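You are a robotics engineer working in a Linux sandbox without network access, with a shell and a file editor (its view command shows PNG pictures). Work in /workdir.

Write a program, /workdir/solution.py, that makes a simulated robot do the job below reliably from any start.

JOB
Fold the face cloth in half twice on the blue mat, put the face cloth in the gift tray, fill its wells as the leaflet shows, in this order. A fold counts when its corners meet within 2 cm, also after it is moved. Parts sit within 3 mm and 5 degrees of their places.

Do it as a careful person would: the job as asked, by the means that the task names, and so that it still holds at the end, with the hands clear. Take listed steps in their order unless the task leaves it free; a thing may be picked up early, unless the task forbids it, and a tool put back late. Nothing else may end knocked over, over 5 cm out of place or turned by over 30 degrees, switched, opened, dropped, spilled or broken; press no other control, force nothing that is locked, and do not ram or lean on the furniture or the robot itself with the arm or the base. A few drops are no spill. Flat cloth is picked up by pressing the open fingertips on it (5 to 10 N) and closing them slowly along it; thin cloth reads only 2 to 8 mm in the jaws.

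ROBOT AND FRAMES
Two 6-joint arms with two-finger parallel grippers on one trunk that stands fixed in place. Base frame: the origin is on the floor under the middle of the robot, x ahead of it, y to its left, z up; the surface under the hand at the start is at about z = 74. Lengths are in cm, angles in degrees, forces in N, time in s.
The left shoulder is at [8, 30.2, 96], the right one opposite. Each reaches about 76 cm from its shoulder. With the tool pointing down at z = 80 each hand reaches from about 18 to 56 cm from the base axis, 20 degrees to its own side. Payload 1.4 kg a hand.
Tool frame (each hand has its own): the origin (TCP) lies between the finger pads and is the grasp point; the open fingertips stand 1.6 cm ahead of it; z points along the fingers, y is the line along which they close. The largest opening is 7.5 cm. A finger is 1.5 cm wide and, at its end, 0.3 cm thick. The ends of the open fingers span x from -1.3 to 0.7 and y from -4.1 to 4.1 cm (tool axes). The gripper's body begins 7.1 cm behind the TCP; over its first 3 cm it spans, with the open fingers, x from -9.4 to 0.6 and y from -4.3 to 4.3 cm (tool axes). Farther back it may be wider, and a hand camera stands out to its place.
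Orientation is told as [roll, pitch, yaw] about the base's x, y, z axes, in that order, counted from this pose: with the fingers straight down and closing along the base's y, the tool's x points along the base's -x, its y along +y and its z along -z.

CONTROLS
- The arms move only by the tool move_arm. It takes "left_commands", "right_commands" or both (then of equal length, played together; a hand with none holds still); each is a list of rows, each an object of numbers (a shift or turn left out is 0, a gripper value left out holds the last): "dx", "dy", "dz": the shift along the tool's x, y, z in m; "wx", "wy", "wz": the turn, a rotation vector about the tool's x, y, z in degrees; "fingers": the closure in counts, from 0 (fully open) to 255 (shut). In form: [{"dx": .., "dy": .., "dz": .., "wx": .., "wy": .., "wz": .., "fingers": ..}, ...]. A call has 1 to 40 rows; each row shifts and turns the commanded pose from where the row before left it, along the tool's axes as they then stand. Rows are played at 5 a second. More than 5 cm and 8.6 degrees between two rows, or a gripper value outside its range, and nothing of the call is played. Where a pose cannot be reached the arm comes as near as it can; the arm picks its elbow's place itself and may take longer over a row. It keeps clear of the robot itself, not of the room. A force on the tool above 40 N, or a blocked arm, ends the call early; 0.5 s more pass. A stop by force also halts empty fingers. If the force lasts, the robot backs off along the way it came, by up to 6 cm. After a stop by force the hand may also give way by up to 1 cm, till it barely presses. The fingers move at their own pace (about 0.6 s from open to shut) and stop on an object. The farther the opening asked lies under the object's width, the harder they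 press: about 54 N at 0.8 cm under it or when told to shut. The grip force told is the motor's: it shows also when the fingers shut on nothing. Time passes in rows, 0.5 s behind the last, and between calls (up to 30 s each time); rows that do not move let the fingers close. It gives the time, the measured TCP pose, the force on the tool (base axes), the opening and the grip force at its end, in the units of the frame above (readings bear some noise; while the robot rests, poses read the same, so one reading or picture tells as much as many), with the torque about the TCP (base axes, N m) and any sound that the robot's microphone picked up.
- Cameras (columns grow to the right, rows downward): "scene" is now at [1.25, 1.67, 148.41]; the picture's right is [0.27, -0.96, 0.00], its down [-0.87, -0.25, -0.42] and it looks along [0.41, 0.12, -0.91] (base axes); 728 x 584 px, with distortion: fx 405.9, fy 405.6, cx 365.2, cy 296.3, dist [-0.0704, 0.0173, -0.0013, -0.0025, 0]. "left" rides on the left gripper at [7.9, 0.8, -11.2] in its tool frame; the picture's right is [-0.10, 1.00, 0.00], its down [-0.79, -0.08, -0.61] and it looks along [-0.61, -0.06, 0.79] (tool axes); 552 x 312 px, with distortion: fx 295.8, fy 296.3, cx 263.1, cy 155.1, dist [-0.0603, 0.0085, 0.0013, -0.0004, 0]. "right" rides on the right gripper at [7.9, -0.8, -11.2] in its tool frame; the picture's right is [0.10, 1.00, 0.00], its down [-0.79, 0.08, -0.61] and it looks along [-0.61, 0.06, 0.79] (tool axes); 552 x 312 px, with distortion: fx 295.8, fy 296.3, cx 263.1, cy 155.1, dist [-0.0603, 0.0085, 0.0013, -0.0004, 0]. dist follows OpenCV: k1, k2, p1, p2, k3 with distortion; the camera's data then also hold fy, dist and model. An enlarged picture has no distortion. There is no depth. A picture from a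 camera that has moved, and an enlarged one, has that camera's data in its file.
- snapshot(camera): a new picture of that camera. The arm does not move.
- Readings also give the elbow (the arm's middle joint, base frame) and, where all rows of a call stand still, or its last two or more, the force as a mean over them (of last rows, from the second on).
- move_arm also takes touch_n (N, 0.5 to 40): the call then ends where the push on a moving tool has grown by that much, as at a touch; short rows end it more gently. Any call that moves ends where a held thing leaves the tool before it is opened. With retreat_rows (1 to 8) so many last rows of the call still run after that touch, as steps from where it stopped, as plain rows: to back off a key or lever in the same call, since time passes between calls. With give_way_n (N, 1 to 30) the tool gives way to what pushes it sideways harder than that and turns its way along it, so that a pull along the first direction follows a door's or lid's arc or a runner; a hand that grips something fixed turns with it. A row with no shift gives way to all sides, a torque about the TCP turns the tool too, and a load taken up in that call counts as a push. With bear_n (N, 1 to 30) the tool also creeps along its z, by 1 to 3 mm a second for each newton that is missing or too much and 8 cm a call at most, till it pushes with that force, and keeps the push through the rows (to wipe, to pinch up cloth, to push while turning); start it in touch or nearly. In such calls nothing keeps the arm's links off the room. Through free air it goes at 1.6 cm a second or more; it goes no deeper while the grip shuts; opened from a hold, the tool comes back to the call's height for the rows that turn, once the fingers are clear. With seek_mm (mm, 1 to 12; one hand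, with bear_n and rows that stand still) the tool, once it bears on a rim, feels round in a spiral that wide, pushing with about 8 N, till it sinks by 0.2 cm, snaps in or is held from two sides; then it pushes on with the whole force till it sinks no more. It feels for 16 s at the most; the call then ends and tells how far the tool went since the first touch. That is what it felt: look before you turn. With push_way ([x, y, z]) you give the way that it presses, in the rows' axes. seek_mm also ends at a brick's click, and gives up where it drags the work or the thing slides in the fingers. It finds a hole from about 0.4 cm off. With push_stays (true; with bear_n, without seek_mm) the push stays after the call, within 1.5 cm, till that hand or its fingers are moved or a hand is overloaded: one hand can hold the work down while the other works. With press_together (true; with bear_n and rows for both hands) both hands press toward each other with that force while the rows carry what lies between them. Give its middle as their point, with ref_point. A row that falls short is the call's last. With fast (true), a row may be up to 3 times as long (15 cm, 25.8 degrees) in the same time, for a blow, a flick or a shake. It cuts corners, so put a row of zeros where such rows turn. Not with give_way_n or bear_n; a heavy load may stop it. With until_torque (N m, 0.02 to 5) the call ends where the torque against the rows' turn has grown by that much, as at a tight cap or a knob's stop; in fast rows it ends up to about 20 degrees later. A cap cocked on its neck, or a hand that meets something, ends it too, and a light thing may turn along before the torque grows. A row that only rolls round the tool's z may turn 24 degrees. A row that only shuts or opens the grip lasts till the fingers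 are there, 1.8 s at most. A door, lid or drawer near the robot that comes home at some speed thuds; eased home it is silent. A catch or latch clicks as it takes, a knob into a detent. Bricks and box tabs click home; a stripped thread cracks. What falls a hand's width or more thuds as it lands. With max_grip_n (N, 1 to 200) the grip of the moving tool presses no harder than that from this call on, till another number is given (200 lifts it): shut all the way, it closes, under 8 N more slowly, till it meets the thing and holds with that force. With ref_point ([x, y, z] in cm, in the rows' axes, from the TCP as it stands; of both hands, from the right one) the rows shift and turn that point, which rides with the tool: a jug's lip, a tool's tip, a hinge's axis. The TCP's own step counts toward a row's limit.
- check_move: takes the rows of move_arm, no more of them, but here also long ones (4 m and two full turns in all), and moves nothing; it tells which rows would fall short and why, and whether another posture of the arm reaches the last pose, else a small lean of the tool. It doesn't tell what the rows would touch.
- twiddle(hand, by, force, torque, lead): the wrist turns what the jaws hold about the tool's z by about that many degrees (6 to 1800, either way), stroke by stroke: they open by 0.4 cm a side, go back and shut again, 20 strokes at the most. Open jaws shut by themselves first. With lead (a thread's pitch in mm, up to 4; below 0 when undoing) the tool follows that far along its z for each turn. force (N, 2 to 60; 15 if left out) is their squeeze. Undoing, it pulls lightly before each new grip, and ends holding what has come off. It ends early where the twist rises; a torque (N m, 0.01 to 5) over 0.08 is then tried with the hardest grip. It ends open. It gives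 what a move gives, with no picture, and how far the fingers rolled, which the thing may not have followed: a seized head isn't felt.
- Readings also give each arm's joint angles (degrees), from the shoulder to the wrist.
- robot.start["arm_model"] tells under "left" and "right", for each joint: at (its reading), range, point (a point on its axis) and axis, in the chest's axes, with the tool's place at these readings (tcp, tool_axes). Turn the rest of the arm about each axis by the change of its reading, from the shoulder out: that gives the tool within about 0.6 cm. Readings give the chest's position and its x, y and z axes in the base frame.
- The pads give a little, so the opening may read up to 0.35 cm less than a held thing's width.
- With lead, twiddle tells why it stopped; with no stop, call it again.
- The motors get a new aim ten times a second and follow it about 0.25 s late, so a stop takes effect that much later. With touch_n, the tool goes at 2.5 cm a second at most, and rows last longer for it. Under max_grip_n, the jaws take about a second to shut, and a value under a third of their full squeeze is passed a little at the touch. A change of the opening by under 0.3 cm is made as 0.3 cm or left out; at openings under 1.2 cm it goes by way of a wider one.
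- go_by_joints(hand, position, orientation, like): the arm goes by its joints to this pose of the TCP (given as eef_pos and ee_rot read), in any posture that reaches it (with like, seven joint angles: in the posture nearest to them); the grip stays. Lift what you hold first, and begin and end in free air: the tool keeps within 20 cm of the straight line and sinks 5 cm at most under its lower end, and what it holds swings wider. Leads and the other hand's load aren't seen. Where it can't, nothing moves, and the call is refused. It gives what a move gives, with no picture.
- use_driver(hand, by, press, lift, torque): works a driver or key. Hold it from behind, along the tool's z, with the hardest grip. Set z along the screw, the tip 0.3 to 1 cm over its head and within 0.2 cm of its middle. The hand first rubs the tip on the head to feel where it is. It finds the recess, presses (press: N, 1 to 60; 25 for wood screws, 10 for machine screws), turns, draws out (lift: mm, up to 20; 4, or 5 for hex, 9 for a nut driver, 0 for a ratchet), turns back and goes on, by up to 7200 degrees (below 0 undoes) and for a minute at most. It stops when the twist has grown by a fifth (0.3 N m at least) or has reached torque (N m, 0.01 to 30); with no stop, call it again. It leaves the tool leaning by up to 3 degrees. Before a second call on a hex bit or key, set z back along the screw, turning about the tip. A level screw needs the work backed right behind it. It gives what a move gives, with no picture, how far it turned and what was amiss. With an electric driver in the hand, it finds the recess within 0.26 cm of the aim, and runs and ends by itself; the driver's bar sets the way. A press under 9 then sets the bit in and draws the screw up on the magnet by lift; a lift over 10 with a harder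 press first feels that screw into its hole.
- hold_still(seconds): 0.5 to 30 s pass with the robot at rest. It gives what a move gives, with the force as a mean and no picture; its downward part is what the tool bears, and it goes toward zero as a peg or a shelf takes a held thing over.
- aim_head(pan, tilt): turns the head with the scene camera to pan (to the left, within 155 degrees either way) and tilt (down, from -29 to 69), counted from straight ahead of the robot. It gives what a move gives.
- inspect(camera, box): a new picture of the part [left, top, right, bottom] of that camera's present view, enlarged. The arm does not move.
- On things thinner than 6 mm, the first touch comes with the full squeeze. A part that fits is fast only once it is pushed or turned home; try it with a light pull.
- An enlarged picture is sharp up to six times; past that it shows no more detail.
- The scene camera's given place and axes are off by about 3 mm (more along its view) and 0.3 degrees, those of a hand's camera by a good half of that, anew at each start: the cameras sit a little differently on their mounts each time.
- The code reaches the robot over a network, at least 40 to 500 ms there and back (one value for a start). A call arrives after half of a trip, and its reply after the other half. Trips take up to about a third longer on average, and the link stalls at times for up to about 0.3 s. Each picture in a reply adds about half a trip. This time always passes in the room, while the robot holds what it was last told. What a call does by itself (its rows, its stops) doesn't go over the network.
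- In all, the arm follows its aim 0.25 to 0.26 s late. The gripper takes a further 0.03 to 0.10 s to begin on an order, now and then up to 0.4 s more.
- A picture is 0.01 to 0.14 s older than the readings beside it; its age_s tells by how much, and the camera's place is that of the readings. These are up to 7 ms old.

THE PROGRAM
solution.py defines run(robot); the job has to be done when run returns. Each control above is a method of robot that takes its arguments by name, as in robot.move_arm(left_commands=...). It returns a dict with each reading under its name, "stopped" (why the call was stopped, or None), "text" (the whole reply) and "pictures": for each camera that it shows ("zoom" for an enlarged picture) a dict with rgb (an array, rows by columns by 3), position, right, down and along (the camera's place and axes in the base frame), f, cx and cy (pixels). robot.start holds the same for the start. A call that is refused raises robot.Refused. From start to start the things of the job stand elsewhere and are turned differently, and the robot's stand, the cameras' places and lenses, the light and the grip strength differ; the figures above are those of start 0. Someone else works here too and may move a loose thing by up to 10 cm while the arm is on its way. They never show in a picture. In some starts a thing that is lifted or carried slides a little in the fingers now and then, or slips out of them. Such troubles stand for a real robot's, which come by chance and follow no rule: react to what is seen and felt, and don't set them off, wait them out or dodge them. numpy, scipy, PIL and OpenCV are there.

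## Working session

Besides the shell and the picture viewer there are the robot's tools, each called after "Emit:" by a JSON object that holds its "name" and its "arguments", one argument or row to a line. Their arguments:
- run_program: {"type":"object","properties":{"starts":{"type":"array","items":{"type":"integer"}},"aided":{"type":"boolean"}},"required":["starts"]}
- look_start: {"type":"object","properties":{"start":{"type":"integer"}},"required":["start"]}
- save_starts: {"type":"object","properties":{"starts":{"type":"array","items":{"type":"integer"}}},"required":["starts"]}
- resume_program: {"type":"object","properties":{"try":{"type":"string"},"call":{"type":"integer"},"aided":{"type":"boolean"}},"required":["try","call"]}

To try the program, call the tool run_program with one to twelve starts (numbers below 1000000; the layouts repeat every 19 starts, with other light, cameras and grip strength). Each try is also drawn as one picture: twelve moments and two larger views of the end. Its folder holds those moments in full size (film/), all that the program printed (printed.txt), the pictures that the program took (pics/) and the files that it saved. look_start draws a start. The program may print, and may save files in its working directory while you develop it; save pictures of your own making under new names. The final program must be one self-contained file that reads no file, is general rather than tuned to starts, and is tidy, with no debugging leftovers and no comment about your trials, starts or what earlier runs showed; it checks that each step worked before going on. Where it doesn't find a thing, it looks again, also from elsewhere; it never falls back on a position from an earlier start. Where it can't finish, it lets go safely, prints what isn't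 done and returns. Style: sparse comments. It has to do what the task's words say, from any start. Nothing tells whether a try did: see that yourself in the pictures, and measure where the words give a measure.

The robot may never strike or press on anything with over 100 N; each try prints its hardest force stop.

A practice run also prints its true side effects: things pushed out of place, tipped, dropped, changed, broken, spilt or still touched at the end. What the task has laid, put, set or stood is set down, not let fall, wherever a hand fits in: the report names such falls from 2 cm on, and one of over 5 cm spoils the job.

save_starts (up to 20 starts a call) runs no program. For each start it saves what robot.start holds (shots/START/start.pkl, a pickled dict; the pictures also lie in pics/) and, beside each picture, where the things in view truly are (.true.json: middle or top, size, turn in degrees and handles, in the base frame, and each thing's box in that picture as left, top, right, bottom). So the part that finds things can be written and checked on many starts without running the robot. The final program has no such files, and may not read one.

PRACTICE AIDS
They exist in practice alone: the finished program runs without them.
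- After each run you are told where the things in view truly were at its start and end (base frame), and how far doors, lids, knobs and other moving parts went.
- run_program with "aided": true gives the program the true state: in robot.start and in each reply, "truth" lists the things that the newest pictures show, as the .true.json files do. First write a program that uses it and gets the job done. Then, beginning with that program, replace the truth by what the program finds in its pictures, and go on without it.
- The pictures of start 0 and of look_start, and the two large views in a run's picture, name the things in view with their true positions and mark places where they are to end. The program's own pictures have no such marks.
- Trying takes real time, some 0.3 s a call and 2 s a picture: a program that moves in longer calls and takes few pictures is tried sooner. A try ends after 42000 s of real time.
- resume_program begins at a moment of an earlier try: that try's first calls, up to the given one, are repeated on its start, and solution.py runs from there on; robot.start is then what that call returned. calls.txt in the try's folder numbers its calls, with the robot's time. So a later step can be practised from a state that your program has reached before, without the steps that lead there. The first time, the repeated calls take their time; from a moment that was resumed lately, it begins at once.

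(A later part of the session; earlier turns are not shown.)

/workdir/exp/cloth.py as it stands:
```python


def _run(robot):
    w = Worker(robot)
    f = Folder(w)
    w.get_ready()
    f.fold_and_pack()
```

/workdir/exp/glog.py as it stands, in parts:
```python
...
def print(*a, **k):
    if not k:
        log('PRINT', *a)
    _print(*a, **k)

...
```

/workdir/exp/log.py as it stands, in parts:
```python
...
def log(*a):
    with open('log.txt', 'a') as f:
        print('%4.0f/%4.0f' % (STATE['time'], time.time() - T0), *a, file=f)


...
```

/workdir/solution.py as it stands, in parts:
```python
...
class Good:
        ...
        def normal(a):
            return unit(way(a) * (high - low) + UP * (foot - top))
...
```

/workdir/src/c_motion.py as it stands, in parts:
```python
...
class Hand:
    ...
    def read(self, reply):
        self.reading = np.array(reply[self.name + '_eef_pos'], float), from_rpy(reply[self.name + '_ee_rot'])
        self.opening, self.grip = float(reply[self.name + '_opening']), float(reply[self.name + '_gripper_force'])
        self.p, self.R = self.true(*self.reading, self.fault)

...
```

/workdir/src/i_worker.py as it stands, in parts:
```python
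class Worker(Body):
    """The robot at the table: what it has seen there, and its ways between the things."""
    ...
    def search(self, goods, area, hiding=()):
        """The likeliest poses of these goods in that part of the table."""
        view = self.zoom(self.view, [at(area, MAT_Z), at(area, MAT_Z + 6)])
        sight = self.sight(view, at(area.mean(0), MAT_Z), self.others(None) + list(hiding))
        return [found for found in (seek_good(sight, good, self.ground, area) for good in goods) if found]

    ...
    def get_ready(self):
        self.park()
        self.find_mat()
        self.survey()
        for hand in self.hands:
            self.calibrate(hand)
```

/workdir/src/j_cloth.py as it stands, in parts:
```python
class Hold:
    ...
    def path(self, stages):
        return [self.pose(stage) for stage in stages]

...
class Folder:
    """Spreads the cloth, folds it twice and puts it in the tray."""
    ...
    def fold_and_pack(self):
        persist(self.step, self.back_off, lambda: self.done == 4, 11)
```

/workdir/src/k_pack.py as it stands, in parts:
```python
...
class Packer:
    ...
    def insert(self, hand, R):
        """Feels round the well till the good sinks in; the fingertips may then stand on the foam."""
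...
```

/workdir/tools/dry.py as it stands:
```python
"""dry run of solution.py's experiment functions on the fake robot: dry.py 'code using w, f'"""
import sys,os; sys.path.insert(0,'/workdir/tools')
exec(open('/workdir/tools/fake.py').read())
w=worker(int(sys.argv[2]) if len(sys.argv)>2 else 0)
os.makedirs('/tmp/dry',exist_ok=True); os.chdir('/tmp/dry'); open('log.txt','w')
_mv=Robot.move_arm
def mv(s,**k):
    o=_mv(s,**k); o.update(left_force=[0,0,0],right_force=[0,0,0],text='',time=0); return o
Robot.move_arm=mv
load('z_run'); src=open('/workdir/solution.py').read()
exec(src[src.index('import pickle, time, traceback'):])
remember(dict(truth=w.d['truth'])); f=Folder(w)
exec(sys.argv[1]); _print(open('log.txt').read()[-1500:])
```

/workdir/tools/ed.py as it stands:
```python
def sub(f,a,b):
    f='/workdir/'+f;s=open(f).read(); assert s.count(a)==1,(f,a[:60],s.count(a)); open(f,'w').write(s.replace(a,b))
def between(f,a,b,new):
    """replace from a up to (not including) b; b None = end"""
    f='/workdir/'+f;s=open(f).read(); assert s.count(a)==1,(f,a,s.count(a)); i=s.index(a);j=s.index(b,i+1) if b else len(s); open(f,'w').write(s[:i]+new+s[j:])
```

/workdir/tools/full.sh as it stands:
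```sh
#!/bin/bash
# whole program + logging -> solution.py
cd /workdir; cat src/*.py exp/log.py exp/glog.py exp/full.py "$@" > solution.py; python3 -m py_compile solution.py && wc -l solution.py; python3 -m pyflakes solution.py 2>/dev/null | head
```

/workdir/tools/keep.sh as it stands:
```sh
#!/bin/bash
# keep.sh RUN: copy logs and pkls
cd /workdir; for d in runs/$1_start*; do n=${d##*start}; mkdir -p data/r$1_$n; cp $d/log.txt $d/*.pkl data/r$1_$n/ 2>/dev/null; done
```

```bash
cd /workdir; cat > tools/t76.py <<'E'
"""corner offsets (a, b) relative to corner 1 on the mat after fold 2 and in the tray after letting go; tuning"""
import sys,re,pickle,glob,numpy as np
np.set_printoptions(precision=2,suppress=True,linewidth=200)
def load(r):
    L=open(r+'/log.txt').read().split('\n')
    st={}
    with open(r+'/state.pkl','rb') as f:
        while True:
            try: st.update(pickle.load(f))
            except EOFError: break
    _,ahead,side=list(st.values())[0]
    C=lambda l:np.array(eval(re.search(r'\[\[.*\]\]',l)[0]))
    i=[k for k,l in enumerate(L) if '== fold_twice' in l][0];j=[k for k,l in enumerate(L) if '== to_tray' in l][0]
    rot=lambda a:np.array([[np.cos(a),np.sin(a)],[side*np.sin(a),-side*np.cos(a)]])
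    M=rot(np.radians(ahead))
    c0=C([l for l in L if '== fold_once' in l][0]);u=c0[:,:2]@M.T;order=np.lexsort((c0[:,2],u[:,1]<u[:,1].mean()));order=order[[0,1,3,2]]
    one=c0[order][:,:2]@M.T
    mat=C(L[i])[order][:,:2]@M.T
    m=[l for l in L[i:j+1] if '## over' in l]
    tray=C(L[j])[order][:,:2]@rot(np.radians(float(m[-1].split()[-1])-45*side)).T if m else mat
    return np.r_[one[1]-one[0],one[2]-one[3]],mat-mat[0],tray-tray[0],side,m[-1].split('over')[1] if m else ''
def mx(c): return np.linalg.norm(c[...,:,None,:]-c[...,None,:,:],axis=-1).max((-1,-2))
if __name__=='__main__':
    D={}
    for r in sorted(sum((glob.glob('/workdir/data/r%s_*'%n) for n in sys.argv[1:]),[])):
        try: D[r[-7:]]=load(r)
        except Exception as e: print(r,repr(e));continue
        o,m,t,s,x=D[r[-7:]];print(r[-7:],'%2d'%s,'one',o.round(1),'mat',m[1:].ravel().round(1),'%.1f'%mx(m),'d',(t-m)[1:].ravel().round(1),'%.1f'%mx(t),x)
    mats=np.array([v[1] for v in D.values()]);ds=np.array([v[2]-v[1] for v in D.values() if v[4]])
    print('one',np.mean([v[0] for v in D.values()],0),np.std([v[0] for v in D.values()],0))
    print('mat',mats.mean(0)[1:].ravel(),mats.std(0)[1:].ravel());print('d',ds.mean(0)[1:].ravel(),ds.std(0)[1:].ravel())
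    def sh(s): return np.array([[0,0],[s[0],s[2]],[s[1]+s[3],s[4]-s[2]],[s[3],s[4]]])
    rng=np.random.default_rng(0);noise=rng.normal(0,0.08,(len(mats),len(ds),4,2))
    def cost(s):
        m=mats[:,None]+sh(s)+noise;v=np.maximum(mx(m),mx(m+ds[None]))
        return np.round([(1/(1+np.exp(-(v-1.9)/0.12))).mean(),(v>2).mean(),np.median(v)],5)
    from scipy.optimize import minimize
    print('now',cost(np.zeros(5)));r=minimize(lambda s:cost(s)[0],np.zeros(5),method='Powell');print('static lead, moving lead, aside, end shift, end run',r.x,cost(r.x))
E
python3 - <<'E'
import sys; sys.path.insert(0,'/workdir/tools')
from ed import sub, between
between('exp/full.py', "\n_end_carry = Folder.let_go", None, '''
_smooth = Folder.smooth_out


def smooth_out(self, hold):
    log('## over', hold.hand.name, hold.flip, hold.lean, 'held %.2f' % hold.hand.opening, '%.0f' % hold.inward)
    return _smooth(self, hold)


Folder.smooth_out = smooth_out
''')
E
tools/full.sh exp/cloth.py; sed -i 's/Folder.STACK.least=0;/Ridge.least=0;/' tools/dry1.txt; python3 tools/dry.py "$(cat tools/dry1.txt)" 4 2>&1 | tail -22 | cut -c1-150
```

```text
2596 solution.py
Traceback (most recent call last):
  File "/workdir/tools/dry.py", line 13, in <module>
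    exec(sys.argv[1]); _print(open('log.txt').read()[-1500:])
    ~~~~^^^^^^^^^^^^^
  File "<string>", line 12, in <module>
  File "<string>", line 164, in wrapper
  File "j_cloth", line 305, in fold_once
  File "j_cloth", line 268, in free_corners
Mishap: two corners of the cloth could not be got at
Traceback (most recent call last):
  File "<stdin>", line 3, in <module>
  File "/workdir/tools/ed.py", line 5, in between
    f='/workdir/'+f;s=open(f).read(); assert s.count(a)==1,(f,a,s.count(a)); i=s.index(a);j=s.index(b,i+1) if b else len(s); open(f,'w').write(s[:i]+new+s[j:])
                                             ^^^^^^^^^^^^^
AssertionError: ('/workdir/exp/full.py', '\n_end_carry = Folder.let_go', 0)
```

```bash
cd /workdir; cat > exp/cloth.py <<'E'


def _run(robot):
    w = Worker(robot)
    f = Folder(w)
    w.get_ready()
    f.fold_and_pack()
E
cat >> exp/full.py <<'E'
_smooth = Folder.smooth_out


def smooth_out(self, hold):
    log('## over', hold.hand.name, hold.flip, hold.lean, 'held %.2f' % hold.hand.opening, '%.0f' % hold.inward)
    return _smooth(self, hold)


Folder.smooth_out = smooth_out
E
tail -32 exp/full.py | head -24; tools/full.sh exp/cloth.py; for n in 0 3; do python3 tools/dry.py "$(cat tools/dry1.txt)" $n 2>&1 | tail -16 | cut -c1-150; done
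```

```text
def run(robot):
    log('layout', layout(robot))
    try:
        _run(robot)
    except Exception as e:
        log(traceback.format_exc())
        print(repr(e))
    robot.aim_head(pan=0, tilt=58)
    t = STATE['truth'].get('gift tray')
    if t:
        w = Body(robot)
        w.zoom(w.snap(), np.array(t['centre']) + grid((-17, 17), (-17, 17), [0]))
        log('== end', *[n + ' ' + true_good(n).split('WELL')[-1] for n in NAMES], _cloth(), rel(0))
_offset = Weave.offset


def weave_offset(self, look, corner, axes, z):
    out = _offset(self, look, corner, axes, z)
    log('## weave', 'none' if out is None else '%.2f %.2f' % tuple(out), cloth())
    return out


Weave.offset = weave_offset
_smooth = Folder.smooth_out
2605 solution.py
   0/  12 < pinch True
   0/  12    12r  r[36.9 17.5 92.9] e[0 0 0] Fz0 o0.40 
   0/  12    15r  r[38.4 -7.5 93.7] e[0 0 0] Fz0 o0.40 
   0/  12    13r  r[ 33.9 -12.9  79.1] e[0 0 0] Fz0 o0.40 
   0/  12 ## over right 0 15 held 0.40 50
   0/  12    1r  r[ 33.9 -12.9  79.1] e[0 0 0] Fz0 o0.40 
   0/  12    2r  r[ 33.9 -12.9  77.6] e[0 0 0] Fz0 o0.40 
   0/  12    5r bear_n  r[ 33.9 -12.9  77.6] e[0 0 0] Fz0 o0.40 
   0/  12    8r bear_n  r[ 33.9 -12.9  77.6] e[0 0 0] Fz0 o7.50 
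   0/  12    4r  r[ 33.9 -12.9  84.6] e[0 0 0] Fz0 o7.50 
   0/  12 > back_off
   0/  12    1r  r[ 33.9 -12.9  84.6] e[0 0 0] Fz0 o4.00 
   0/  12    1r  r[ 33.9 -12.9  86. ] e[0 0 0] Fz0 o4.00 
   0/  12    12r  r[ 25.7 -43.8  98. ] e[0 0 0] Fz0 o4.00 
   0/  12 == to_tray [[46.9,34.5,74.4],[40.1,27.3,74.3],[44.8,13.0,74.3],[54.4,34.1,74.4]] o0.34 t79.8 1 1-0(-6.8 -7.2) 3-0(7.5 -0.4) max 9.9

   0/   9 < pinch True
   0/   9    12r  r[39.6  7.2 93.1] e[0 0 0] Fz0 o0.40 
   0/   9    14r  r[ 34.1 -12.8  93.8] e[0 0 0] Fz0 o0.40 
   0/   9    13r  r[ 28.  -16.4  79.2] e[0 0 0] Fz0 o0.40 
   0/   9 ## over right 0 0 held 0.40 30
   0/   9    1r  r[ 28.  -16.4  79.2] e[0 0 0] Fz0 o0.40 
   0/   9    2r  r[ 28.  -16.4  77.7] e[0 0 0] Fz0 o0.40 
   0/   9    5r bear_n  r[ 28.  -16.4  77.7] e[0 0 0] Fz0 o0.40 
   0/   9    8r bear_n  r[ 28.  -16.4  77.7] e[0 0 0] Fz0 o7.50 
   0/   9    4r  r[ 28.  -16.4  84.7] e[0 0 0] Fz0 o7.50 
   0/   9 > back_off
   0/   9    1r  r[ 28.  -16.4  84.7] e[0 0 0] Fz0 o4.00 
   0/   9    1r  r[ 28.  -16.4  86. ] e[0 0 0] Fz0 o4.00 
   0/   9    12r  r[ 25.7 -43.8  98. ] e[0 0 0] Fz0 o4.00 
   0/   9 == to_tray [[41.5,24.7,74.3],[33.3,19.3,74.3],[34.2,3.9,74.3],[48.1,21.7,74.5]] o0.33 t79.8 1 1-0(-7.6 -6.2) 3-0(6.9 -2.3) max 9.8
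```

Emit:
{"name": "run_program", "arguments": {
  "starts": [418,419,421,422,424,426,429,431,432,434,435,436],
  "aided": true
}}

```text
start 418: the program ran to its end; ended at 341 s after 175 calls; force stops 0; side effects: none; picture: runs/045_start418/film.png
truly, at the start (base frame, cm): face cloth middle [45.6, 27.1, 76.1], its own corners [[46.9, 34.5, 74.4], [40.1, 27.3, 74.3], [44.8, 13.0, 74.3], [54.4, 34.1, 74.4]], 34% lying open; blue mat top [57.2, 22.0, 74.0], turned 90.0 degrees; gift tray top [37.0, -9.7, 74.5], turned 95.0 degrees; gift tray middle [43.5, -9.1, 75.4], turned -85.0 degrees; bath oil bottle middle [40.7, 49.9, 78.7], turned -36.0 degrees; balm tin middle [43.1, 42.6, 75.4], turned 86.0 degrees; bath fizzer middle [44.4, 63.6, 76.5], turned 33.0 degrees; lilac soap middle [51.5, 64.0, 77.2], turned -8.0 degrees; nail brush middle [48.8, 44.1, 76.2], turned -83.0 degrees; goods board middle [40.9, 57.4, 74.4], turned -93.0 degrees
truly, at the end (base frame, cm): face cloth middle [36.4, -10.4, 75.7], its own corners [[30.4, -16.6, 76.6], [30.1, -16.5, 74.8], [30.4, -17.6, 75.3], [30.1, -17.6, 75.9]], 27% lying open; blue mat top [57.2, 22.0, 74.0], turned 90.0 degrees; gift tray top [37.0, -9.7, 74.5], turned 95.0 degrees; gift tray middle [43.5, -9.1, 75.4], turned -85.0 degrees; bath oil bottle middle [40.7, 49.9, 78.7], turned -36.0 degrees; balm tin middle [43.1, 42.6, 75.4], turned 86.0 degrees; bath fizzer middle [44.4, 63.6, 76.5], turned 33.0 degrees; lilac soap middle [51.5, 64.0, 77.2], turned -8.0 degrees; nail brush middle [48.8, 44.1, 76.2], turned -83.0 degrees; teal t-shirt middle [42.2, -79.0, 76.2], its own corners (two of the hem, then the upper outer ends) [[37.1, -81.3, 74.3], [42.6, -78.4,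 74.2], [45.4, -85.2, 74.1], [37.8, -67.5, 74.1]], the middle of its top edge [46.7, -75.5, 74.2], 22% lying open
Trying again, as the left fingers did not catch the cloth well.

start 419: the program ran to its end; ended at 306 s after 153 calls; force stops 0; side effects: none; picture: runs/045_start419/film.png
truly, at the start (base frame, cm): face cloth middle [34.3, 17.5, 76.2], its own corners [[35.4, 25.1, 74.8], [28.9, 17.5, 74.3], [34.0, 3.3, 74.3], [42.2, 24.9, 74.4]], 33% lying open; blue mat top [52.2, 22.0, 74.0], turned 90.0 degrees; gift tray top [28.3, -13.9, 74.5], turned 93.0 degrees; gift tray middle [34.8, -13.6, 75.4], turned -87.0 degrees; bath oil bottle middle [30.9, 39.8, 77.8], turned 45.0 degrees; balm tin middle [29.3, 50.2, 76.3], turned 160.0 degrees; bath fizzer middle [21.6, 63.4, 76.5], turned 139.0 degrees; lilac soap middle [44.6, 64.3, 77.2], turned 126.0 degrees; nail brush middle [42.6, 43.8, 76.4], turned 56.0 degrees; goods board middle [33.0, 55.0, 74.4], turned -90.0 degrees
truly, at the end (base frame, cm): face cloth middle [27.8, -14.3, 75.7], its own corners [[21.7, -20.5, 76.6], [21.3, -20.1, 74.8], [21.5, -20.8, 75.4], [21.6, -22.0, 76.1]], 25% lying open; blue mat top [52.2, 22.0, 74.0], turned 90.0 degrees; gift tray top [28.3, -13.9, 74.5], turned 93.0 degrees; gift tray middle [34.8, -13.6, 75.4], turned -87.0 degrees; bath oil bottle middle [30.9, 39.8, 77.8], turned 45.0 degrees; balm tin middle [29.3, 50.2, 76.3], turned 160.0 degrees; bath fizzer middle [21.6, 63.4, 76.5], turned 139.0 degrees; lilac soap middle [44.6, 64.3, 77.2], turned 126.0 degrees; nail brush middle [42.6, 43.8, 76.4], turned 56.0 degrees; teal t-shirt middle [37.2, -79.0, 76.2], its own corners (two of the hem, then the upper outer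 ends) [[32.1, -81.3, 74.3], [37.6, -78.4, 74.2], [40.4, -85.2, 74.1], [32.8, -67.5, 74.1]], the middle of its top edge [41.7, -75.5, 74.2], 22% lying open

start 421: the program ran to its end; ended at 299 s after 152 calls; force stops 0; side effects: none; picture: runs/045_start421/film.png
truly, at the start (base frame, cm): face cloth middle [38.0, 17.7, 76.2], its own corners [[41.5, 24.7, 74.3], [33.3, 19.3, 74.3], [34.2, 3.9, 74.3], [48.1, 21.7, 74.5]], 33% lying open; blue mat top [52.2, 17.0, 74.0], turned 90.0 degrees; gift tray top [31.8, -14.4, 74.5], turned 75.0 degrees; gift tray middle [38.1, -16.0, 75.4], turned -105.0 degrees; bath oil bottle middle [28.8, 32.2, 77.8], turned -138.0 degrees; balm tin middle [24.7, 39.6, 76.0], turned 166.0 degrees; bath fizzer middle [33.1, 61.0, 76.1], turned 176.0 degrees; lilac soap middle [45.6, 55.7, 77.2], turned -45.0 degrees; nail brush middle [37.7, 32.6, 75.7], turned -44.0 degrees; goods board middle [33.0, 50.0, 74.4], turned -90.0 degrees
truly, at the end (base frame, cm): face cloth middle [30.6, -14.7, 75.7], its own corners [[22.8, -19.2, 76.5], [23.1, -18.8, 74.8], [22.6, -19.2, 75.3], [22.3, -19.4, 75.9]], 26% lying open; blue mat top [52.2, 17.0, 74.0], turned 90.0 degrees; gift tray top [31.8, -14.4, 74.5], turned 75.0 degrees; gift tray middle [38.1, -16.0, 75.4], turned -105.0 degrees; bath oil bottle middle [28.8, 32.2, 77.8], turned -138.0 degrees; balm tin middle [24.7, 39.6, 76.0], turned 166.0 degrees; bath fizzer middle [33.1, 61.0, 76.1], turned 176.0 degrees; lilac soap middle [45.6, 55.7, 77.2], turned -45.0 degrees; nail brush middle [37.7, 32.6, 75.7], turned -44.0 degrees

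start 422: the program ran to its end; ended at 261 s after 159 calls; force stops 0; side effects: none; picture: runs/045_start422/film.png
truly, at the start (base frame, cm): face cloth middle [38.9, 7.5, 76.0], its own corners [[41.4, 14.5, 74.3], [33.5, 8.8, 74.3], [36.0, -6.7, 74.3], [49.2, 13.2, 74.4]], 35% lying open; blue mat top [52.2, 12.0, 74.0], turned 90.0 degrees; gift tray top [28.5, -19.0, 74.5], turned 98.0 degrees; gift tray middle [35.0, -18.1, 75.4], turned -82.0 degrees; bath oil bottle middle [27.9, 30.5, 77.8], turned 175.0 degrees; balm tin middle [36.3, 29.6, 75.4], turned -171.0 degrees; bath fizzer middle [40.6, 51.4, 76.5], turned -91.0 degrees; lilac soap middle [27.6, 53.6, 77.2], turned -163.0 degrees; nail brush middle [34.5, 36.7, 76.6], turned 157.0 degrees; goods board middle [35.8, 45.2, 74.4], turned -90.0 degrees
truly, at the end (base frame, cm): face cloth middle [27.7, -19.9, 75.7], its own corners [[22.5, -26.9, 76.8], [22.5, -26.6, 74.8], [22.7, -27.6, 75.4], [21.8, -27.2, 76.0]], 26% lying open; blue mat top [52.2, 12.0, 74.0], turned 90.0 degrees; gift tray top [28.5, -19.0, 74.5], turned 98.0 degrees; gift tray middle [35.0, -18.1, 75.4], turned -82.0 degrees; bath oil bottle middle [27.9, 30.5, 77.8], turned 175.0 degrees; balm tin middle [36.3, 29.6, 75.4], turned -171.0 degrees; bath fizzer middle [40.6, 51.4, 76.5], turned -91.0 degrees; lilac soap middle [27.6, 53.6, 77.2], turned -163.0 degrees; nail brush middle [34.5, 36.7, 76.6], turned 157.0 degrees

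start 424: the program ran to its end; ended at 285 s after 146 calls; force stops 0; side effects: none; picture: runs/045_start424/film.png
truly, at the start (base frame, cm): face cloth middle [38.9, 13.5, 76.2], its own corners [[39.0, 21.3, 74.7], [33.6, 13.0, 74.3], [41.7, -0.3, 74.3], [46.5, 21.3, 74.5]], 33% lying open; blue mat top [52.2, 12.0, 74.0], turned 90.0 degrees; gift tray top [30.9, -19.9, 74.5], turned 79.0 degrees; gift tray middle [37.2, -21.2, 75.4], turned -101.0 degrees; bath oil bottle middle [32.7, 29.2, 77.8], turned 142.0 degrees; balm tin middle [43.2, 27.7, 75.4], turned -120.0 degrees; bath fizzer middle [25.2, 49.8, 76.5], turned -57.0 degrees; lilac soap middle [39.6, 54.0, 77.2], turned -158.0 degrees; nail brush middle [43.1, 45.7, 76.6], turned 8.0 degrees; goods board middle [37.8, 46.6, 74.4], turned -83.0 degrees
truly, at the end (base frame, cm): face cloth middle [30.0, -20.2, 75.7], its own corners [[22.3, -24.3, 76.5], [22.1, -24.5, 74.8], [21.9, -25.3, 75.4], [22.1, -25.5, 76.0]], 27% lying open; blue mat top [52.2, 12.0, 74.0], turned 90.0 degrees; gift tray top [30.9, -19.9, 74.5], turned 79.0 degrees; gift tray middle [37.2, -21.2, 75.4], turned -101.0 degrees; bath oil bottle middle [32.7, 29.2, 77.8], turned 142.0 degrees; balm tin middle [43.2, 27.7, 75.4], turned -120.0 degrees; bath fizzer middle [25.2, 49.8, 76.5], turned -57.0 degrees; lilac soap middle [39.6, 54.0, 77.2], turned -158.0 degrees; nail brush middle [43.1, 45.7, 76.6], turned 8.0 degrees

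start 426: the program ran to its end; ended at 290 s after 166 calls; force stops 0; side effects: none; picture: runs/045_start426/film.png
truly, at the start (base frame, cm): face cloth middle [34.2, 9.8, 76.2], its own corners [[36.8, 16.9, 74.8], [28.9, 10.5, 74.3], [31.7, -4.2, 74.3], [43.5, 15.4, 74.4]], 33% lying open; blue mat top [52.2, 12.0, 74.0], turned 90.0 degrees; gift tray top [32.2, -21.6, 74.5], turned 91.0 degrees; gift tray middle [38.7, -21.5, 75.4], turned -89.0 degrees; bath oil bottle middle [42.5, 29.4, 77.8], turned 71.0 degrees; balm tin middle [32.7, 27.6, 75.4], turned 137.0 degrees; lilac soap middle [43.4, 55.9, 77.0], turned -76.0 degrees; nail brush middle [24.9, 33.7, 76.3], turned -118.0 degrees; goods board middle [34.1, 45.4, 74.4], turned -91.0 degrees; gift set leaflet middle [70.3, 18.8, 87.3], turned -79.0 degrees
truly, at the end (base frame, cm): face cloth middle [30.5, -22.4, 75.7], its own corners [[24.1, -28.9, 76.7], [24.3, -28.3, 74.8], [24.7, -29.5, 75.4], [23.8, -29.2, 75.9]], 27% lying open; blue mat top [52.2, 12.0, 74.0], turned 90.0 degrees; gift tray top [32.2, -21.6, 74.5], turned 91.0 degrees; gift tray middle [38.7, -21.5, 75.4], turned -89.0 degrees; bath oil bottle middle [42.5, 29.4, 77.8], turned 71.0 degrees; balm tin middle [32.7, 27.6, 75.4], turned 137.0 degrees; bath fizzer middle [20.2, 55.8, 76.2], turned -132.0 degrees; lilac soap middle [43.4, 55.9, 77.0], turned -76.0 degrees; nail brush middle [24.9, 33.7, 76.3], turned -118.0 degrees

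start 429: the program ran to its end; ended at 259 s after 152 calls; force stops 0; side effects: none; picture: runs/045_start429/film.png
truly, at the start (base frame, cm): face cloth middle [38.2, 19.2, 76.2], its own corners [[37.5, 26.8, 74.3], [33.0, 17.9, 74.3], [42.8, 5.7, 74.3], [44.3, 28.2, 74.5]], 33% lying open; blue mat top [52.2, 17.0, 74.0], turned 90.0 degrees; gift tray top [26.0, -17.0, 74.5], turned 88.0 degrees; gift tray middle [32.5, -17.3, 75.4], turned -92.0 degrees; bath oil bottle middle [44.3, 44.1, 78.7], turned -103.0 degrees; balm tin middle [29.5, 42.0, 76.3], turned 19.0 degrees; bath fizzer middle [22.0, 57.6, 76.5], turned 40.0 degrees; lilac soap middle [44.4, 57.4, 77.2], turned 151.0 degrees; nail brush middle [44.8, 32.7, 75.7], turned 145.0 degrees; goods board middle [32.6, 49.1, 74.4], turned -88.0 degrees
truly, at the end (base frame, cm): face cloth middle [26.7, -18.5, 75.8], its own corners [[32.5, -25.4, 76.5], [31.6, -25.5, 74.8], [32.6, -25.4, 75.2], [33.7, -25.3, 75.8]], 25% lying open; blue mat top [52.2, 17.0, 74.0], turned 90.0 degrees; gift tray top [26.0, -17.0, 74.5], turned 88.0 degrees; gift tray middle [32.5, -17.3, 75.4], turned -92.0 degrees; bath oil bottle middle [44.3, 44.1, 78.7], turned -103.0 degrees; balm tin middle [29.5, 42.0, 76.3], turned 19.0 degrees; bath fizzer middle [22.0, 57.6, 76.5], turned 40.0 degrees; lilac soap middle [44.4, 57.4, 77.2], turned 151.0 degrees; nail brush middle [44.8, 32.7, 75.7], turned 145.0 degrees

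start 431: the program ran to its end; ended at 336 s after 196 calls; force stops 0; side effects: none; picture: runs/045_start431/film.png
truly, at the start (base frame, cm): face cloth middle [38.1, 2.6, 76.1], its own corners [[40.6, 9.7, 74.6], [32.6, 3.9, 74.3], [35.4, -9.6, 77.2], [47.4, 8.7, 74.4]], 33% lying open; blue mat top [52.2, 12.0, 74.0], turned 90.0 degrees; gift tray top [28.7, -19.6, 74.5], turned 88.0 degrees; gift tray middle [35.2, -19.8, 75.4], turned -92.0 degrees; bath oil bottle middle [29.7, 30.3, 75.6], turned -2.0 degrees; balm tin middle [32.9, 27.0, 75.4], turned -143.0 degrees; bath fizzer middle [44.6, 52.6, 76.5], turned 172.0 degrees; nail brush middle [42.6, 45.2, 76.6], turned 162.0 degrees; goods board middle [33.0, 45.3, 74.4], turned -94.0 degrees
truly, at the end (base frame, cm): face cloth middle [28.6, -19.8, 76.4], its own corners [[19.3, -24.8, 74.9], [27.0, -19.9, 74.8], [23.2, -28.7, 76.0], [20.1, -25.3, 74.8]], 24% lying open; blue mat top [52.2, 12.0, 74.0], turned 90.0 degrees; gift tray top [28.7, -19.6, 74.5], turned 88.0 degrees; gift tray middle [35.2, -19.8, 75.4], turned -92.0 degrees; bath oil bottle middle [29.7, 30.3, 75.6], turned -2.0 degrees; balm tin middle [32.9, 27.0, 75.4], turned -143.0 degrees; bath fizzer middle [44.6, 52.6, 76.5], turned 172.0 degrees; lilac soap middle [15.5, 55.6, 75.2], turned -86.0 degrees; nail brush middle [42.6, 45.2, 76.6], turned 162.0 degrees
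Trying again, as the fingers did not catch all layers.

start 432: the program ran to its end; ended at 271 s after 146 calls; force stops 0; side effects: none; picture: runs/045_start432/film.png
truly, at the start (base frame, cm): face cloth middle [40.7, 14.9, 76.1], its own corners [[43.8, 22.1, 74.5], [35.3, 16.6, 74.3], [37.4, 1.2, 74.3], [50.3, 19.6, 74.4]], 34% lying open; blue mat top [52.2, 17.0, 74.0], turned 90.0 degrees; gift tray top [29.1, -18.8, 74.5], turned 90.0 degrees; gift tray middle [35.6, -18.7, 75.4], turned -90.0 degrees; bath oil bottle middle [36.1, 50.4, 78.7], turned -37.0 degrees; balm tin middle [38.4, 34.9, 75.9], turned 85.0 degrees; bath fizzer middle [31.2, 57.5, 76.5], turned -31.0 degrees; lilac soap middle [43.5, 58.6, 75.2], turned -30.0 degrees; nail brush middle [25.9, 37.6, 76.3], turned 70.0 degrees; goods board middle [34.7, 47.5, 74.4], turned -106.0 degrees; gift set leaflet middle [68.7, 15.8, 87.3], turned -106.0 degrees
truly, at the end (base frame, cm): face cloth middle [27.7, -18.4, 75.8], its own corners [[21.3, -24.3, 77.3], [21.5, -24.5, 74.8], [21.4, -25.0, 75.3], [20.8, -25.8, 75.9]], 27% lying open; blue mat top [52.2, 17.0, 74.0], turned 90.0 degrees; gift tray top [29.1, -18.8, 74.5], turned 90.0 degrees; gift tray middle [35.6, -18.7, 75.4], turned -90.0 degrees; bath oil bottle middle [36.1, 50.4, 78.7], turned -37.0 degrees; balm tin middle [38.4, 34.9, 75.9], turned 85.0 degrees; bath fizzer middle [31.2, 57.5, 76.5], turned -31.0 degrees; lilac soap middle [43.5, 58.6, 75.2], turned -30.0 degrees; nail brush middle [23.7, 35.8, 75.7], turned 69.0 degrees

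start 434: the program ran to its end; ended at 321 s after 155 calls; force stops 0; side effects: none; picture: runs/045_start434/film.png
truly, at the start (base frame, cm): face cloth middle [34.6, 18.7, 76.3], its own corners [[35.7, 26.1, 74.6], [29.8, 18.2, 74.3], [36.5, 4.6, 74.3], [41.8, 26.3, 74.4]], 31% lying open; blue mat top [52.2, 17.0, 74.0], turned 90.0 degrees; gift tray top [26.8, -15.3, 74.5], turned 94.0 degrees; gift tray middle [33.3, -14.8, 75.4], turned -86.0 degrees; bath oil bottle middle [36.0, 32.6, 77.8], turned -102.0 degrees; balm tin middle [28.2, 32.9, 75.4], turned -1.0 degrees; bath fizzer middle [18.6, 51.9, 76.5], turned 138.0 degrees; lilac soap middle [26.0, 55.2, 77.2], turned 159.0 degrees; nail brush middle [43.2, 37.1, 76.3], turned -54.0 degrees; goods board middle [31.5, 48.8, 74.4], turned -90.0 degrees
truly, at the end (base frame, cm): face cloth middle [27.3, -16.7, 76.0], its own corners [[33.7, -23.0, 77.7], [33.0, -21.5, 74.9], [33.6, -22.8, 76.2], [34.9, -22.5, 77.0]], 26% lying open; blue mat top [52.2, 17.0, 74.0], turned 90.0 degrees; gift tray top [26.8, -15.3, 74.5], turned 94.0 degrees; gift tray middle [33.3, -14.8, 75.4], turned -86.0 degrees; bath oil bottle middle [36.0, 32.6, 77.8], turned -102.0 degrees; balm tin middle [28.2, 32.9, 75.4], turned -1.0 degrees; bath fizzer middle [18.6, 51.9, 76.5], turned 138.0 degrees; lilac soap middle [26.0, 55.2, 77.2], turned 159.0 degrees; nail brush middle [43.2, 37.1, 76.3], turned -54.0 degrees

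start 435: the program ran to its end; ended at 293 s after 156 calls; force stops 0; side effects: none; picture: runs/045_start435/film.png
truly, at the start (base frame, cm): face cloth middle [36.9, 30.5, 76.2], its own corners [[37.7, 38.4, 74.3], [31.8, 30.2, 74.3], [37.8, 16.3, 74.3], [45.7, 37.4, 74.4]], 33% lying open; blue mat top [52.2, 27.0, 74.0], turned 90.0 degrees; gift tray top [26.8, -3.8, 74.5], turned 77.0 degrees; gift tray middle [33.2, -5.3, 75.4], turned -103.0 degrees; bath oil bottle middle [28.2, 43.5, 77.8], turned -30.0 degrees; balm tin middle [37.8, 44.8, 75.4], turned -28.0 degrees; bath fizzer middle [25.2, 70.7, 76.1], turned -118.0 degrees; lilac soap middle [35.9, 64.0, 77.2], turned -123.0 degrees; nail brush middle [33.9, 54.8, 76.6], turned 46.0 degrees; goods board middle [33.0, 60.0, 74.4], turned -90.0 degrees
truly, at the end (base frame, cm): face cloth middle [27.6, -5.0, 76.0], its own corners [[31.7, -12.7, 76.5], [30.8, -12.6, 74.8], [32.4, -12.2, 74.8], [32.2, -13.1, 75.3]], 25% lying open; blue mat top [52.2, 27.0, 74.0], turned 90.0 degrees; gift tray top [26.8, -3.8, 74.5], turned 77.0 degrees; gift tray middle [33.2, -5.3, 75.4], turned -103.0 degrees; bath oil bottle middle [28.2, 43.5, 77.8], turned -30.0 degrees; balm tin middle [37.8, 44.8, 75.4], turned -28.0 degrees; bath fizzer middle [25.2, 70.7, 76.1], turned -118.0 degrees; lilac soap middle [35.9, 64.0, 77.2], turned -123.0 degrees; nail brush middle [33.9, 54.8, 76.6], turned 46.0 degrees; teal t-shirt middle [37.2, -74.0, 76.2], its own corners (two of the hem, then the upper outer ends) [[32.2, -76.3, 74.3], [37.6, -73.4, 74.2], [40.5, -80.2, 74.1], [32.8, -62.5, 74.1]], the middle of its top edge [41.7, -70.5, 74.2], 22% lying open

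start 436: the program ran to its end; ended at 242 s after 141 calls; force stops 0; side effects: none; picture: runs/045_start436/film.png
truly, at the start (base frame, cm): face cloth middle [42.5, 12.4, 76.4], its own corners [[42.9, 20.1, 74.4], [38.2, 11.6, 74.3], [45.6, -1.2, 74.3], [49.3, 20.3, 74.4]], 31% lying open; blue mat top [52.2, 17.0, 74.0], turned 90.0 degrees; gift tray top [29.3, -10.7, 74.5], turned 77.0 degrees; gift tray middle [35.6, -12.1, 75.4], turned -103.0 degrees; bath oil bottle middle [40.2, 32.9, 77.8], turned -117.0 degrees; balm tin middle [43.2, 39.1, 75.9], turned 92.0 degrees; bath fizzer middle [18.3, 55.4, 76.1], turned 65.0 degrees; lilac soap middle [47.5, 58.2, 77.0], turned -136.0 degrees; nail brush middle [36.6, 49.2, 76.6], turned 7.0 degrees; goods board middle [33.0, 50.0, 74.4], turned -90.0 degrees
truly, at the end (base frame, cm): face cloth middle [29.7, -9.4, 76.0], its own corners [[25.6, -1.7, 76.5], [25.1, -1.9, 74.8], [24.6, -2.0, 75.4], [24.7, -1.2, 75.9]], 25% lying open; blue mat top [52.2, 17.0, 74.0], turned 90.0 degrees; gift tray top [29.3, -10.7, 74.5], turned 77.0 degrees; gift tray middle [35.6, -12.1, 75.4], turned -103.0 degrees; bath oil bottle middle [40.1, 32.9, 77.8], turned -118.0 degrees; balm tin middle [43.2, 39.1, 75.9], turned 92.0 degrees; bath fizzer middle [18.3, 55.4, 76.1], turned 65.0 degrees; lilac soap middle [47.5, 58.2, 77.0], turned -136.0 degrees; nail brush middle [36.6, 49.2, 76.6], turned 7.0 degrees
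```

```bash
cd /workdir; tools/keep.sh 045; python3 tools/t76.py 045; sed -n '/== fold_twice/,$p' data/r045_431/log.txt | cut -c1-210 | head -70
```

```text
045_418  1 one [ 0.8  1.5 -0.5  1.9] mat [ 0.3  1.5 -0.1  1.6  0.4  0.5] 1.6 d [-0.1 -0.4  0.  -0.5 -0.1 -0.4] 1.1  right 0 15 held 1.35 50
045_419  1 one [ 0.4  1.2 -0.7  1. ] mat [-0.1  0.8  0.2  2.1  0.6  0.7] 2.1 d [ 0.2 -0.1  0.  -0.2 -0.2 -0.3] 1.9  left 0 -15 held 1.40 48
045_421  1 one [ 0.3  1.1 -0.3  1.6] mat [-0.1  1.1 -0.3  1.4  0.   0.5] 1.5 d [-0.3 -0.6 -0.3 -0.6 -0.2 -0. ] 1.0  right 0 0 held 1.26 30
045_422  1 one [ 0.1  0.8 -0.6  1.4] mat [-0.4  0.9 -0.7  0.8  0.3  0.2] 1.1 d [ 0.4  0.1 -0.1 -0.3 -0.3  0.1] 1.0  right 0 0 held 1.37 53
045_424  1 one [ 0.2  0.9 -0.1  1.2] mat [-0.3  0.8  0.   1.1  0.1 -0.1] 1.2 d [ 0.3  0.   0.2 -0.1  0.1 -0.1] 1.2  right 0 0 held 1.26 34
045_426  1 one [ 0.7  1.4 -0.9  1.9] mat [ 0.3  1.3 -0.4  0.9  0.3  0.5] 1.3 d [ 0.  -0.1 -0.1 -0.  -0.5  0.1] 1.3  right 0 0 held 1.31 46
045_429  1 one [ 0.6  1.2 -0.   1. ] mat [-0.   1.1 -0.   1.9 -0.1  0.6] 1.9 d [ 0.2 -0.1  0.3  0.2  0.2  0.3] 2.1  right 0 0 held 1.36 132
045_431  1 one [ 0.6  0.6 -0.2  2.3] mat [ 0.2  0.8 -0.1 -0.6 -0.  -0.3] 1.4 d [-3.7  8.1 -6.6  6.2 -7.5  5.5] 9.6  right 0 0 held 1.14 43
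045_432  1 one [ 0.7  1.4 -0.1  1.4] mat [ 0.3  1.4 -0.2  2.1  0.7  0.3] 2.1 d [-0.4 -0.9 -0.5 -0.8 -0.9 -0.5] 1.6  right 0 0 held 1.33 45
045_434  1 one [0.6 1.1 0.2 1. ] mat [ 0.1  0.9 -0.1  1.5 -0.4  0.1] 1.5 d [-1.4 -0.4 -1.   0.3 -1.1  0.5] 2.1  left 2 15 held 1.22 139
045_435  1 one [ 0.9  1.3 -0.3  1.5] mat [ 0.3  1.4 -0.6  1.2 -0.2  0.3] 1.4 d [0.4 0.1 0.4 0.3 0.3 0.6] 1.6  left 2 0 held 1.19 121
045_436  1 one [ 0.6  0.8 -0.2  1.5] mat [ 0.2  0.8 -0.4  0.9 -0.1 -0.3] 1.3 d [ 0.  -0.3 -0.2 -0.4 -0.2 -0.2] 1.0  left 0 0 held 1.30 302
one [ 0.54  1.1  -0.32  1.49] [0.22 0.26 0.3  0.39]
mat [ 0.07  1.06 -0.22  1.25  0.14  0.25] [0.23 0.26 0.24 0.7  0.32 0.32]
d [-0.36  0.46 -0.66  0.34 -0.88  0.47] [1.11 2.33 1.84 1.81 2.03 1.54]
now [0.34 0.28 1.64]
static lead, moving lead, aside, end shift, end run [-0.1   0.18 -0.02  0.09 -0.41] [0.26 0.14 1.63]
 240/1157 == fold_twice [[31.0,-3.5,76.6],[31.0,-3.8,74.4],[31.1,-4.6,75.2],[31.0,-3.2,75.6]] o0.26 t78.4 1 1-0(0.0 -0.3) 2-1(0.2 -0.8) 3-0(-0.0 0.3) 3-2(-0.3 1.4) max 1.4
 240/1158     wood Tray [ 35.9 -19.4  -2. ] 1.00
 240/1160     wood Board [ 33.9  45.7 -93.7] 0.91
 240/1162 > quad
 240/1169 < quad [[31.3 -4. ] [43.6 -5.3] [46.4  7.9] [33.2  9.7]]
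 244/1173    1r  r[ 26.1 -43.6  98.1] e[4 1 1] Fz1 o7.49 [[31.0,-3.5,76.6],[31.0,-3.8,74.4],[31.1,-4.6,75.2],[31.0,-3.2,75.6]] o0.26 t78.4
 248/1180    16r  r[36.5 -0.6 80.6] e[ 1 -1 -1] Fz1 o7.49 [[31.0,-3.5,76.6],[31.0,-3.8,74.4],[31.1,-4.6,75.2],[31.0,-3.2,75.6]] o0.26 t78.4
 248/1180 > unmoved
 248/1182 < unmoved True
 248/1182 > tray_moved
 248/1184     wood Tray [ 35.9 -19.4  -2. ] 0.00
 248/1189     wood Tray [38.9 -4.7 82.3] 0.17
 248/1189 < tray_moved False
 248/1189 > pinch
 251/1193    1r  r[36.6 -0.5 78.1] e[ 2 -1  1] Fz1 o7.49 [[31.0,-3.5,76.6],[31.0,-3.8,74.4],[31.1,-4.6,75.2],[31.0,-3.2,75.6]] o0.26 t78.0
 252/1199    1r  r[36.2 -0.6 77.8] e[-1 -1 -2] Fz0 o7.49 [[31.0,-3.5,76.6],[31.0,-3.8,74.4],[31.1,-4.6,75.2],[31.0,-3.3,75.6]] o0.26 t78.0
 252/1204    1r  r[36.2 -0.5 77.8] e[-1 -1 -2] Fz-2 o7.49 [[31.0,-3.5,76.6],[31.0,-3.8,74.4],[31.1,-4.6,75.2],[31.0,-3.2,75.7]] o0.26 t78.0
 253/1210    1r  r[36.4 -0.4 78. ] e[0 1 0] Fz-0 o7.49 [[31.0,-3.5,76.6],[31.0,-3.8,74.4],[31.1,-4.6,75.2],[31.0,-3.2,75.6]] o0.27 t78.0
 255/1223    7r bear_n  r[36.4 -0.3 77.4] e[0 0 0] Fz2 o7.49 [[31.0,-3.4,76.6],[31.0,-3.8,74.4],[31.1,-4.6,75.2],[31.0,-3.2,75.7]] o0.26 t78.0
 257/1240    7r bear_n  r[36.4 -0.3 76.5] e[0 0 0] Fz11 o7.49 [[30.9,-3.2,76.4],[30.9,-3.8,74.4],[31.1,-4.5,75.3],[30.9,-3.1,75.8]] o0.26 t78.0
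 260/1280    10r max_grip_n bear_n  r[35.9  0.4 76.5] e[0 0 0] Fz10 o0.91 [[30.5,-2.9,76.3],[31.7,-5.1,74.4],[32.3,-5.9,75.3],[31.6,-3.8,76.1]] o0.24 t79.2
 261/1290    1r  r[36.2  0.  77.2] e[ 3 -3 -7] Fz-1 o0.91 [[30.7,-3.2,77.0],[32.3,-5.9,74.4],[33.0,-6.6,75.3],[32.0,-4.5,76.1]] o0.25 t79.7
 261/1290 < pinch False
 261/1290 ## over right 0 0 held 0.91 33
 262/1301    1r  r[36.8 -0.8 77.9] e[ 4 -4 -8] Fz-1 o0.91 [[31.4,-4.1,77.6],[33.1,-6.7,74.4],[33.9,-7.4,75.4],[32.6,-5.2,76.3]] o0.25 t80.5
 263/1311    1r  r[36.6 -0.5 78.7] e[ 2 -1  0] Fz-0 o0.91 [[31.3,-3.9,78.6],[33.1,-6.7,74.4],[33.9,-7.4,75.4],[32.6,-5.2,76.9]] o0.25 t81.3
 264/1323    2r  r[36.6 -0.5 77.5] e[2 0 3] Fz2 o0.91 [[31.3,-3.8,77.1],[33.1,-6.7,74.4],[33.8,-7.4,75.4],[32.7,-5.1,76.2]] o0.25 t80.2
 265/1341    5r bear_n  r[36.6 -0.5 76.9] e[0 0 0] Fz3 o0.91 [[31.3,-3.8,76.5],[33.1,-6.7,74.4],[33.8,-7.4,75.3],[32.6,-5.1,76.0]] o0.25 t79.6
 275/1445    8r bear_n  r[36.7 -0.9 76.8] e[0 0 0] Fz6 o7.49 [[30.7,-3.4,76.3],[31.6,-4.7,74.4],[32.1,-5.4,75.1],[31.0,-3.2,75.7]] o0.27 t78.3
 276/1457    4r  r[36.3 -0.3 83.7] e[ 0  2 -5] Fz-2 o7.49 [[30.9,-3.7,76.0],[31.6,-4.7,74.4],[32.1,-5.5,74.9],[31.0,-3.5,75.5]] o0.27 t78.5
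 276/1457 PRINT Trying again, as the fingers did not catch all layers.
 276/1457 > back_off
 277/1459    1r  r[36.4 -0.3 83.7] e[0 0 0] Fz-2 o4.00 [[30.9,-3.7,76.0],[31.6,-4.7,74.4],[32.1,-5.5,74.9],[31.0,-3.5,75.5]] o0.27 t78.5
 278/1462    2r  r[36.5 -0.2 85.9] e[ 1  0 -1] Fz-0 o4.00 [[30.9,-3.7,76.0],[31.6,-4.7,74.4],[32.1,-5.5,74.9],[31.0,-3.5,75.5]] o0.27 t78.5
 282/1469    16r  r[ 25.6 -43.6  97.9] e[-1  2 -1] Fz1 o4.00 [[30.9,-3.7,76.0],[31.6,-4.7,74.4],[32.1,-5.5,74.9],[31.0,-3.5,75.5]] o0.27 t78.5
 282/1471     wood Tray [ 35.9 -19.4  -2. ] 0.99
 282/1472     wood Board [ 33.9  45.7 -93.7] 0.91
 282/1475 > quad
 282/1482 < quad [[32.2 -4.7] [44.2 -4.9] [46.3  8.5] [32.6  9. ]]
 286/1486    1r  r[ 25.5 -43.5  97.9] e[-2  2 -1] Fz-1 o7.49 [[30.9,-3.7,76.0],[31.6,-4.7,74.4],[32.1,-5.5,74.9],[31.0,-3.5,75.5]] o0.27 t78.5
 290/1493    16r  r[37.  -0.7 81.1] e[-1  2  4] Fz0 o7.49 [[30.9,-3.7,76.0],[31.6,-4.7,74.4],[32.1,-5.5,74.9],[31.0,-3.5,75.5]] o0.27 t78.5
 290/1493 > unmoved
 290/1495 < unmoved True
 290/1495 > tray_moved
 290/1497     wood Tray [ 35.9 -19.4  -2. ] 0.00
 290/1502     wood Tray [ 42.3  -7.8 -92.2] 0.20
 290/1502 < tray_moved False
 290/1502 > pinch
 292/1504    1r  r[37.  -0.7 78.3] e[-1  2  3] Fz2 o7.49 [[30.9,-3.7,76.0],[31.6,-4.7,74.4],[32.1,-5.5,74.9],[31.0,-3.5,75.5]] o0.27 t78.5
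 293/1508    1r  r[36.9 -0.9 78. ] e[-2  0  0] Fz2 o7.49 [[30.9,-3.7,76.0],[31.6,-4.7,74.4],[32.1,-5.5,74.9],[31.0,-3.5,75.5]] o0.27 t78.5
 294/1514    1r  r[37.  -0.9 78. ] e[-1  0  0] Fz0 o7.49 [[30.9,-3.7,76.0],[31.6,-4.7,74.4],[32.1,-5.5,74.9],[31.0,-3.5,75.5]] o0.27 t78.5
 296/1528    7r bear_n  r[37.  -1.  77.2] e[0 0 0] Fz2 o7.49 [[30.9,-3.7,76.2],[31.6,-4.7,74.4],[32.1,-5.5,74.9],[31.0,-3.4,75.6]] o0.27 t78.3
 298/1544    7r bear_n  r[36.9 -0.9 76.5] e[0 0 0] Fz10 o7.49 [[30.9,-3.6,76.3],[31.6,-4.7,74.4],[32.1,-5.4,75.0],[31.0,-3.3,75.7]] o0.27 t78.3
 302/1596    10r max_grip_n bear_n  r[36.4 -0.3 76.5] e[0 0 0] Fz8 o1.22 [[30.9,-3.5,77.1],[31.6,-5.2,74.4],[31.8,-5.2,76.3],[31.3,-3.6,76.6]] o0.20 t79.4
 303/1607    1r  r[36.7 -0.7 77.2] e[ 3 -4 -8] Fz-1 o1.20 [[31.0,-3.9,77.4],[32.6,-6.3,74.3],[32.0,-5.6,76.8],[31.4,-4.0,77.0]] o0.22 t79.9
 303/1607 < pinch True
 306/1644    12r  r[41.9  2.7 92.3] e[-3 -1 -8] Fz1 o1.17 [[36.4,-0.3,89.9],[43.9,4.3,74.3],[37.5,-1.9,89.4],[37.0,-0.4,89.6]] o0.13 t96.1
 307/1654    1r  r[42.4  2.9 93.3] e[2 0 2] Fz-2 o1.17 [[36.7,0.0,90.9],[44.9,5.0,75.0],[37.9,-1.5,90.4],[37.3,0.0,90.7]] o0.13 t97.3
 310/1692    15r  r[ 31.7 -17.2  93.7] e[ 5  1 -1] Fz-1 o1.14 [[25.8,-20.5,93.7],[29.8,-16.9,74.8],[27.4,-22.3,92.6],[26.3,-20.6,93.3]] o0.13 t96.5
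 310/1692 > tray_moved
 310/1695     wood Tray [ 35.5 -19.3  -2.8] 0.36
 310/1708     wood Tray [ 35.5 -19.3  -2.8] 0.36
 310/1708 < tray_moved False
 314/1748    13r  r[ 26.7 -22.   79.1] e[ 6  1 -2] Fz1 o1.14 [[21.1,-25.3,79.1],[27.5,-19.4,74.7],[22.8,-27.2,77.8],[21.6,-25.4,78.7]] o0.18 t81.9
 314/1748 > tray_moved
 314/1751     wood Tray [ 35.8 -19.2  -2.8] 0.82
 314/1751 < tray_moved False
 314/1751 ## over right 0 0 held 1.14 43
 315/1762    1r  r[ 26.7 -22.   79.1] e[ 5  1 -2] Fz1 o1.14 [[21.0,-25.3,79.1],[27.5,-19.4,74.7],[22.8,-27.2,77.8],[21.6,-25.4,78.7]] o0.18 t81.9
 316/1773    1r  r[ 26.3 -22.   79.2] e[2 2 0] Fz-1 o1.14 [[20.8,-25.4,79.3],[27.2,-19.4,74.7],[22.8,-27.3,77.7],[21.3,-25.5,78.9]] o0.18 t82.0
```

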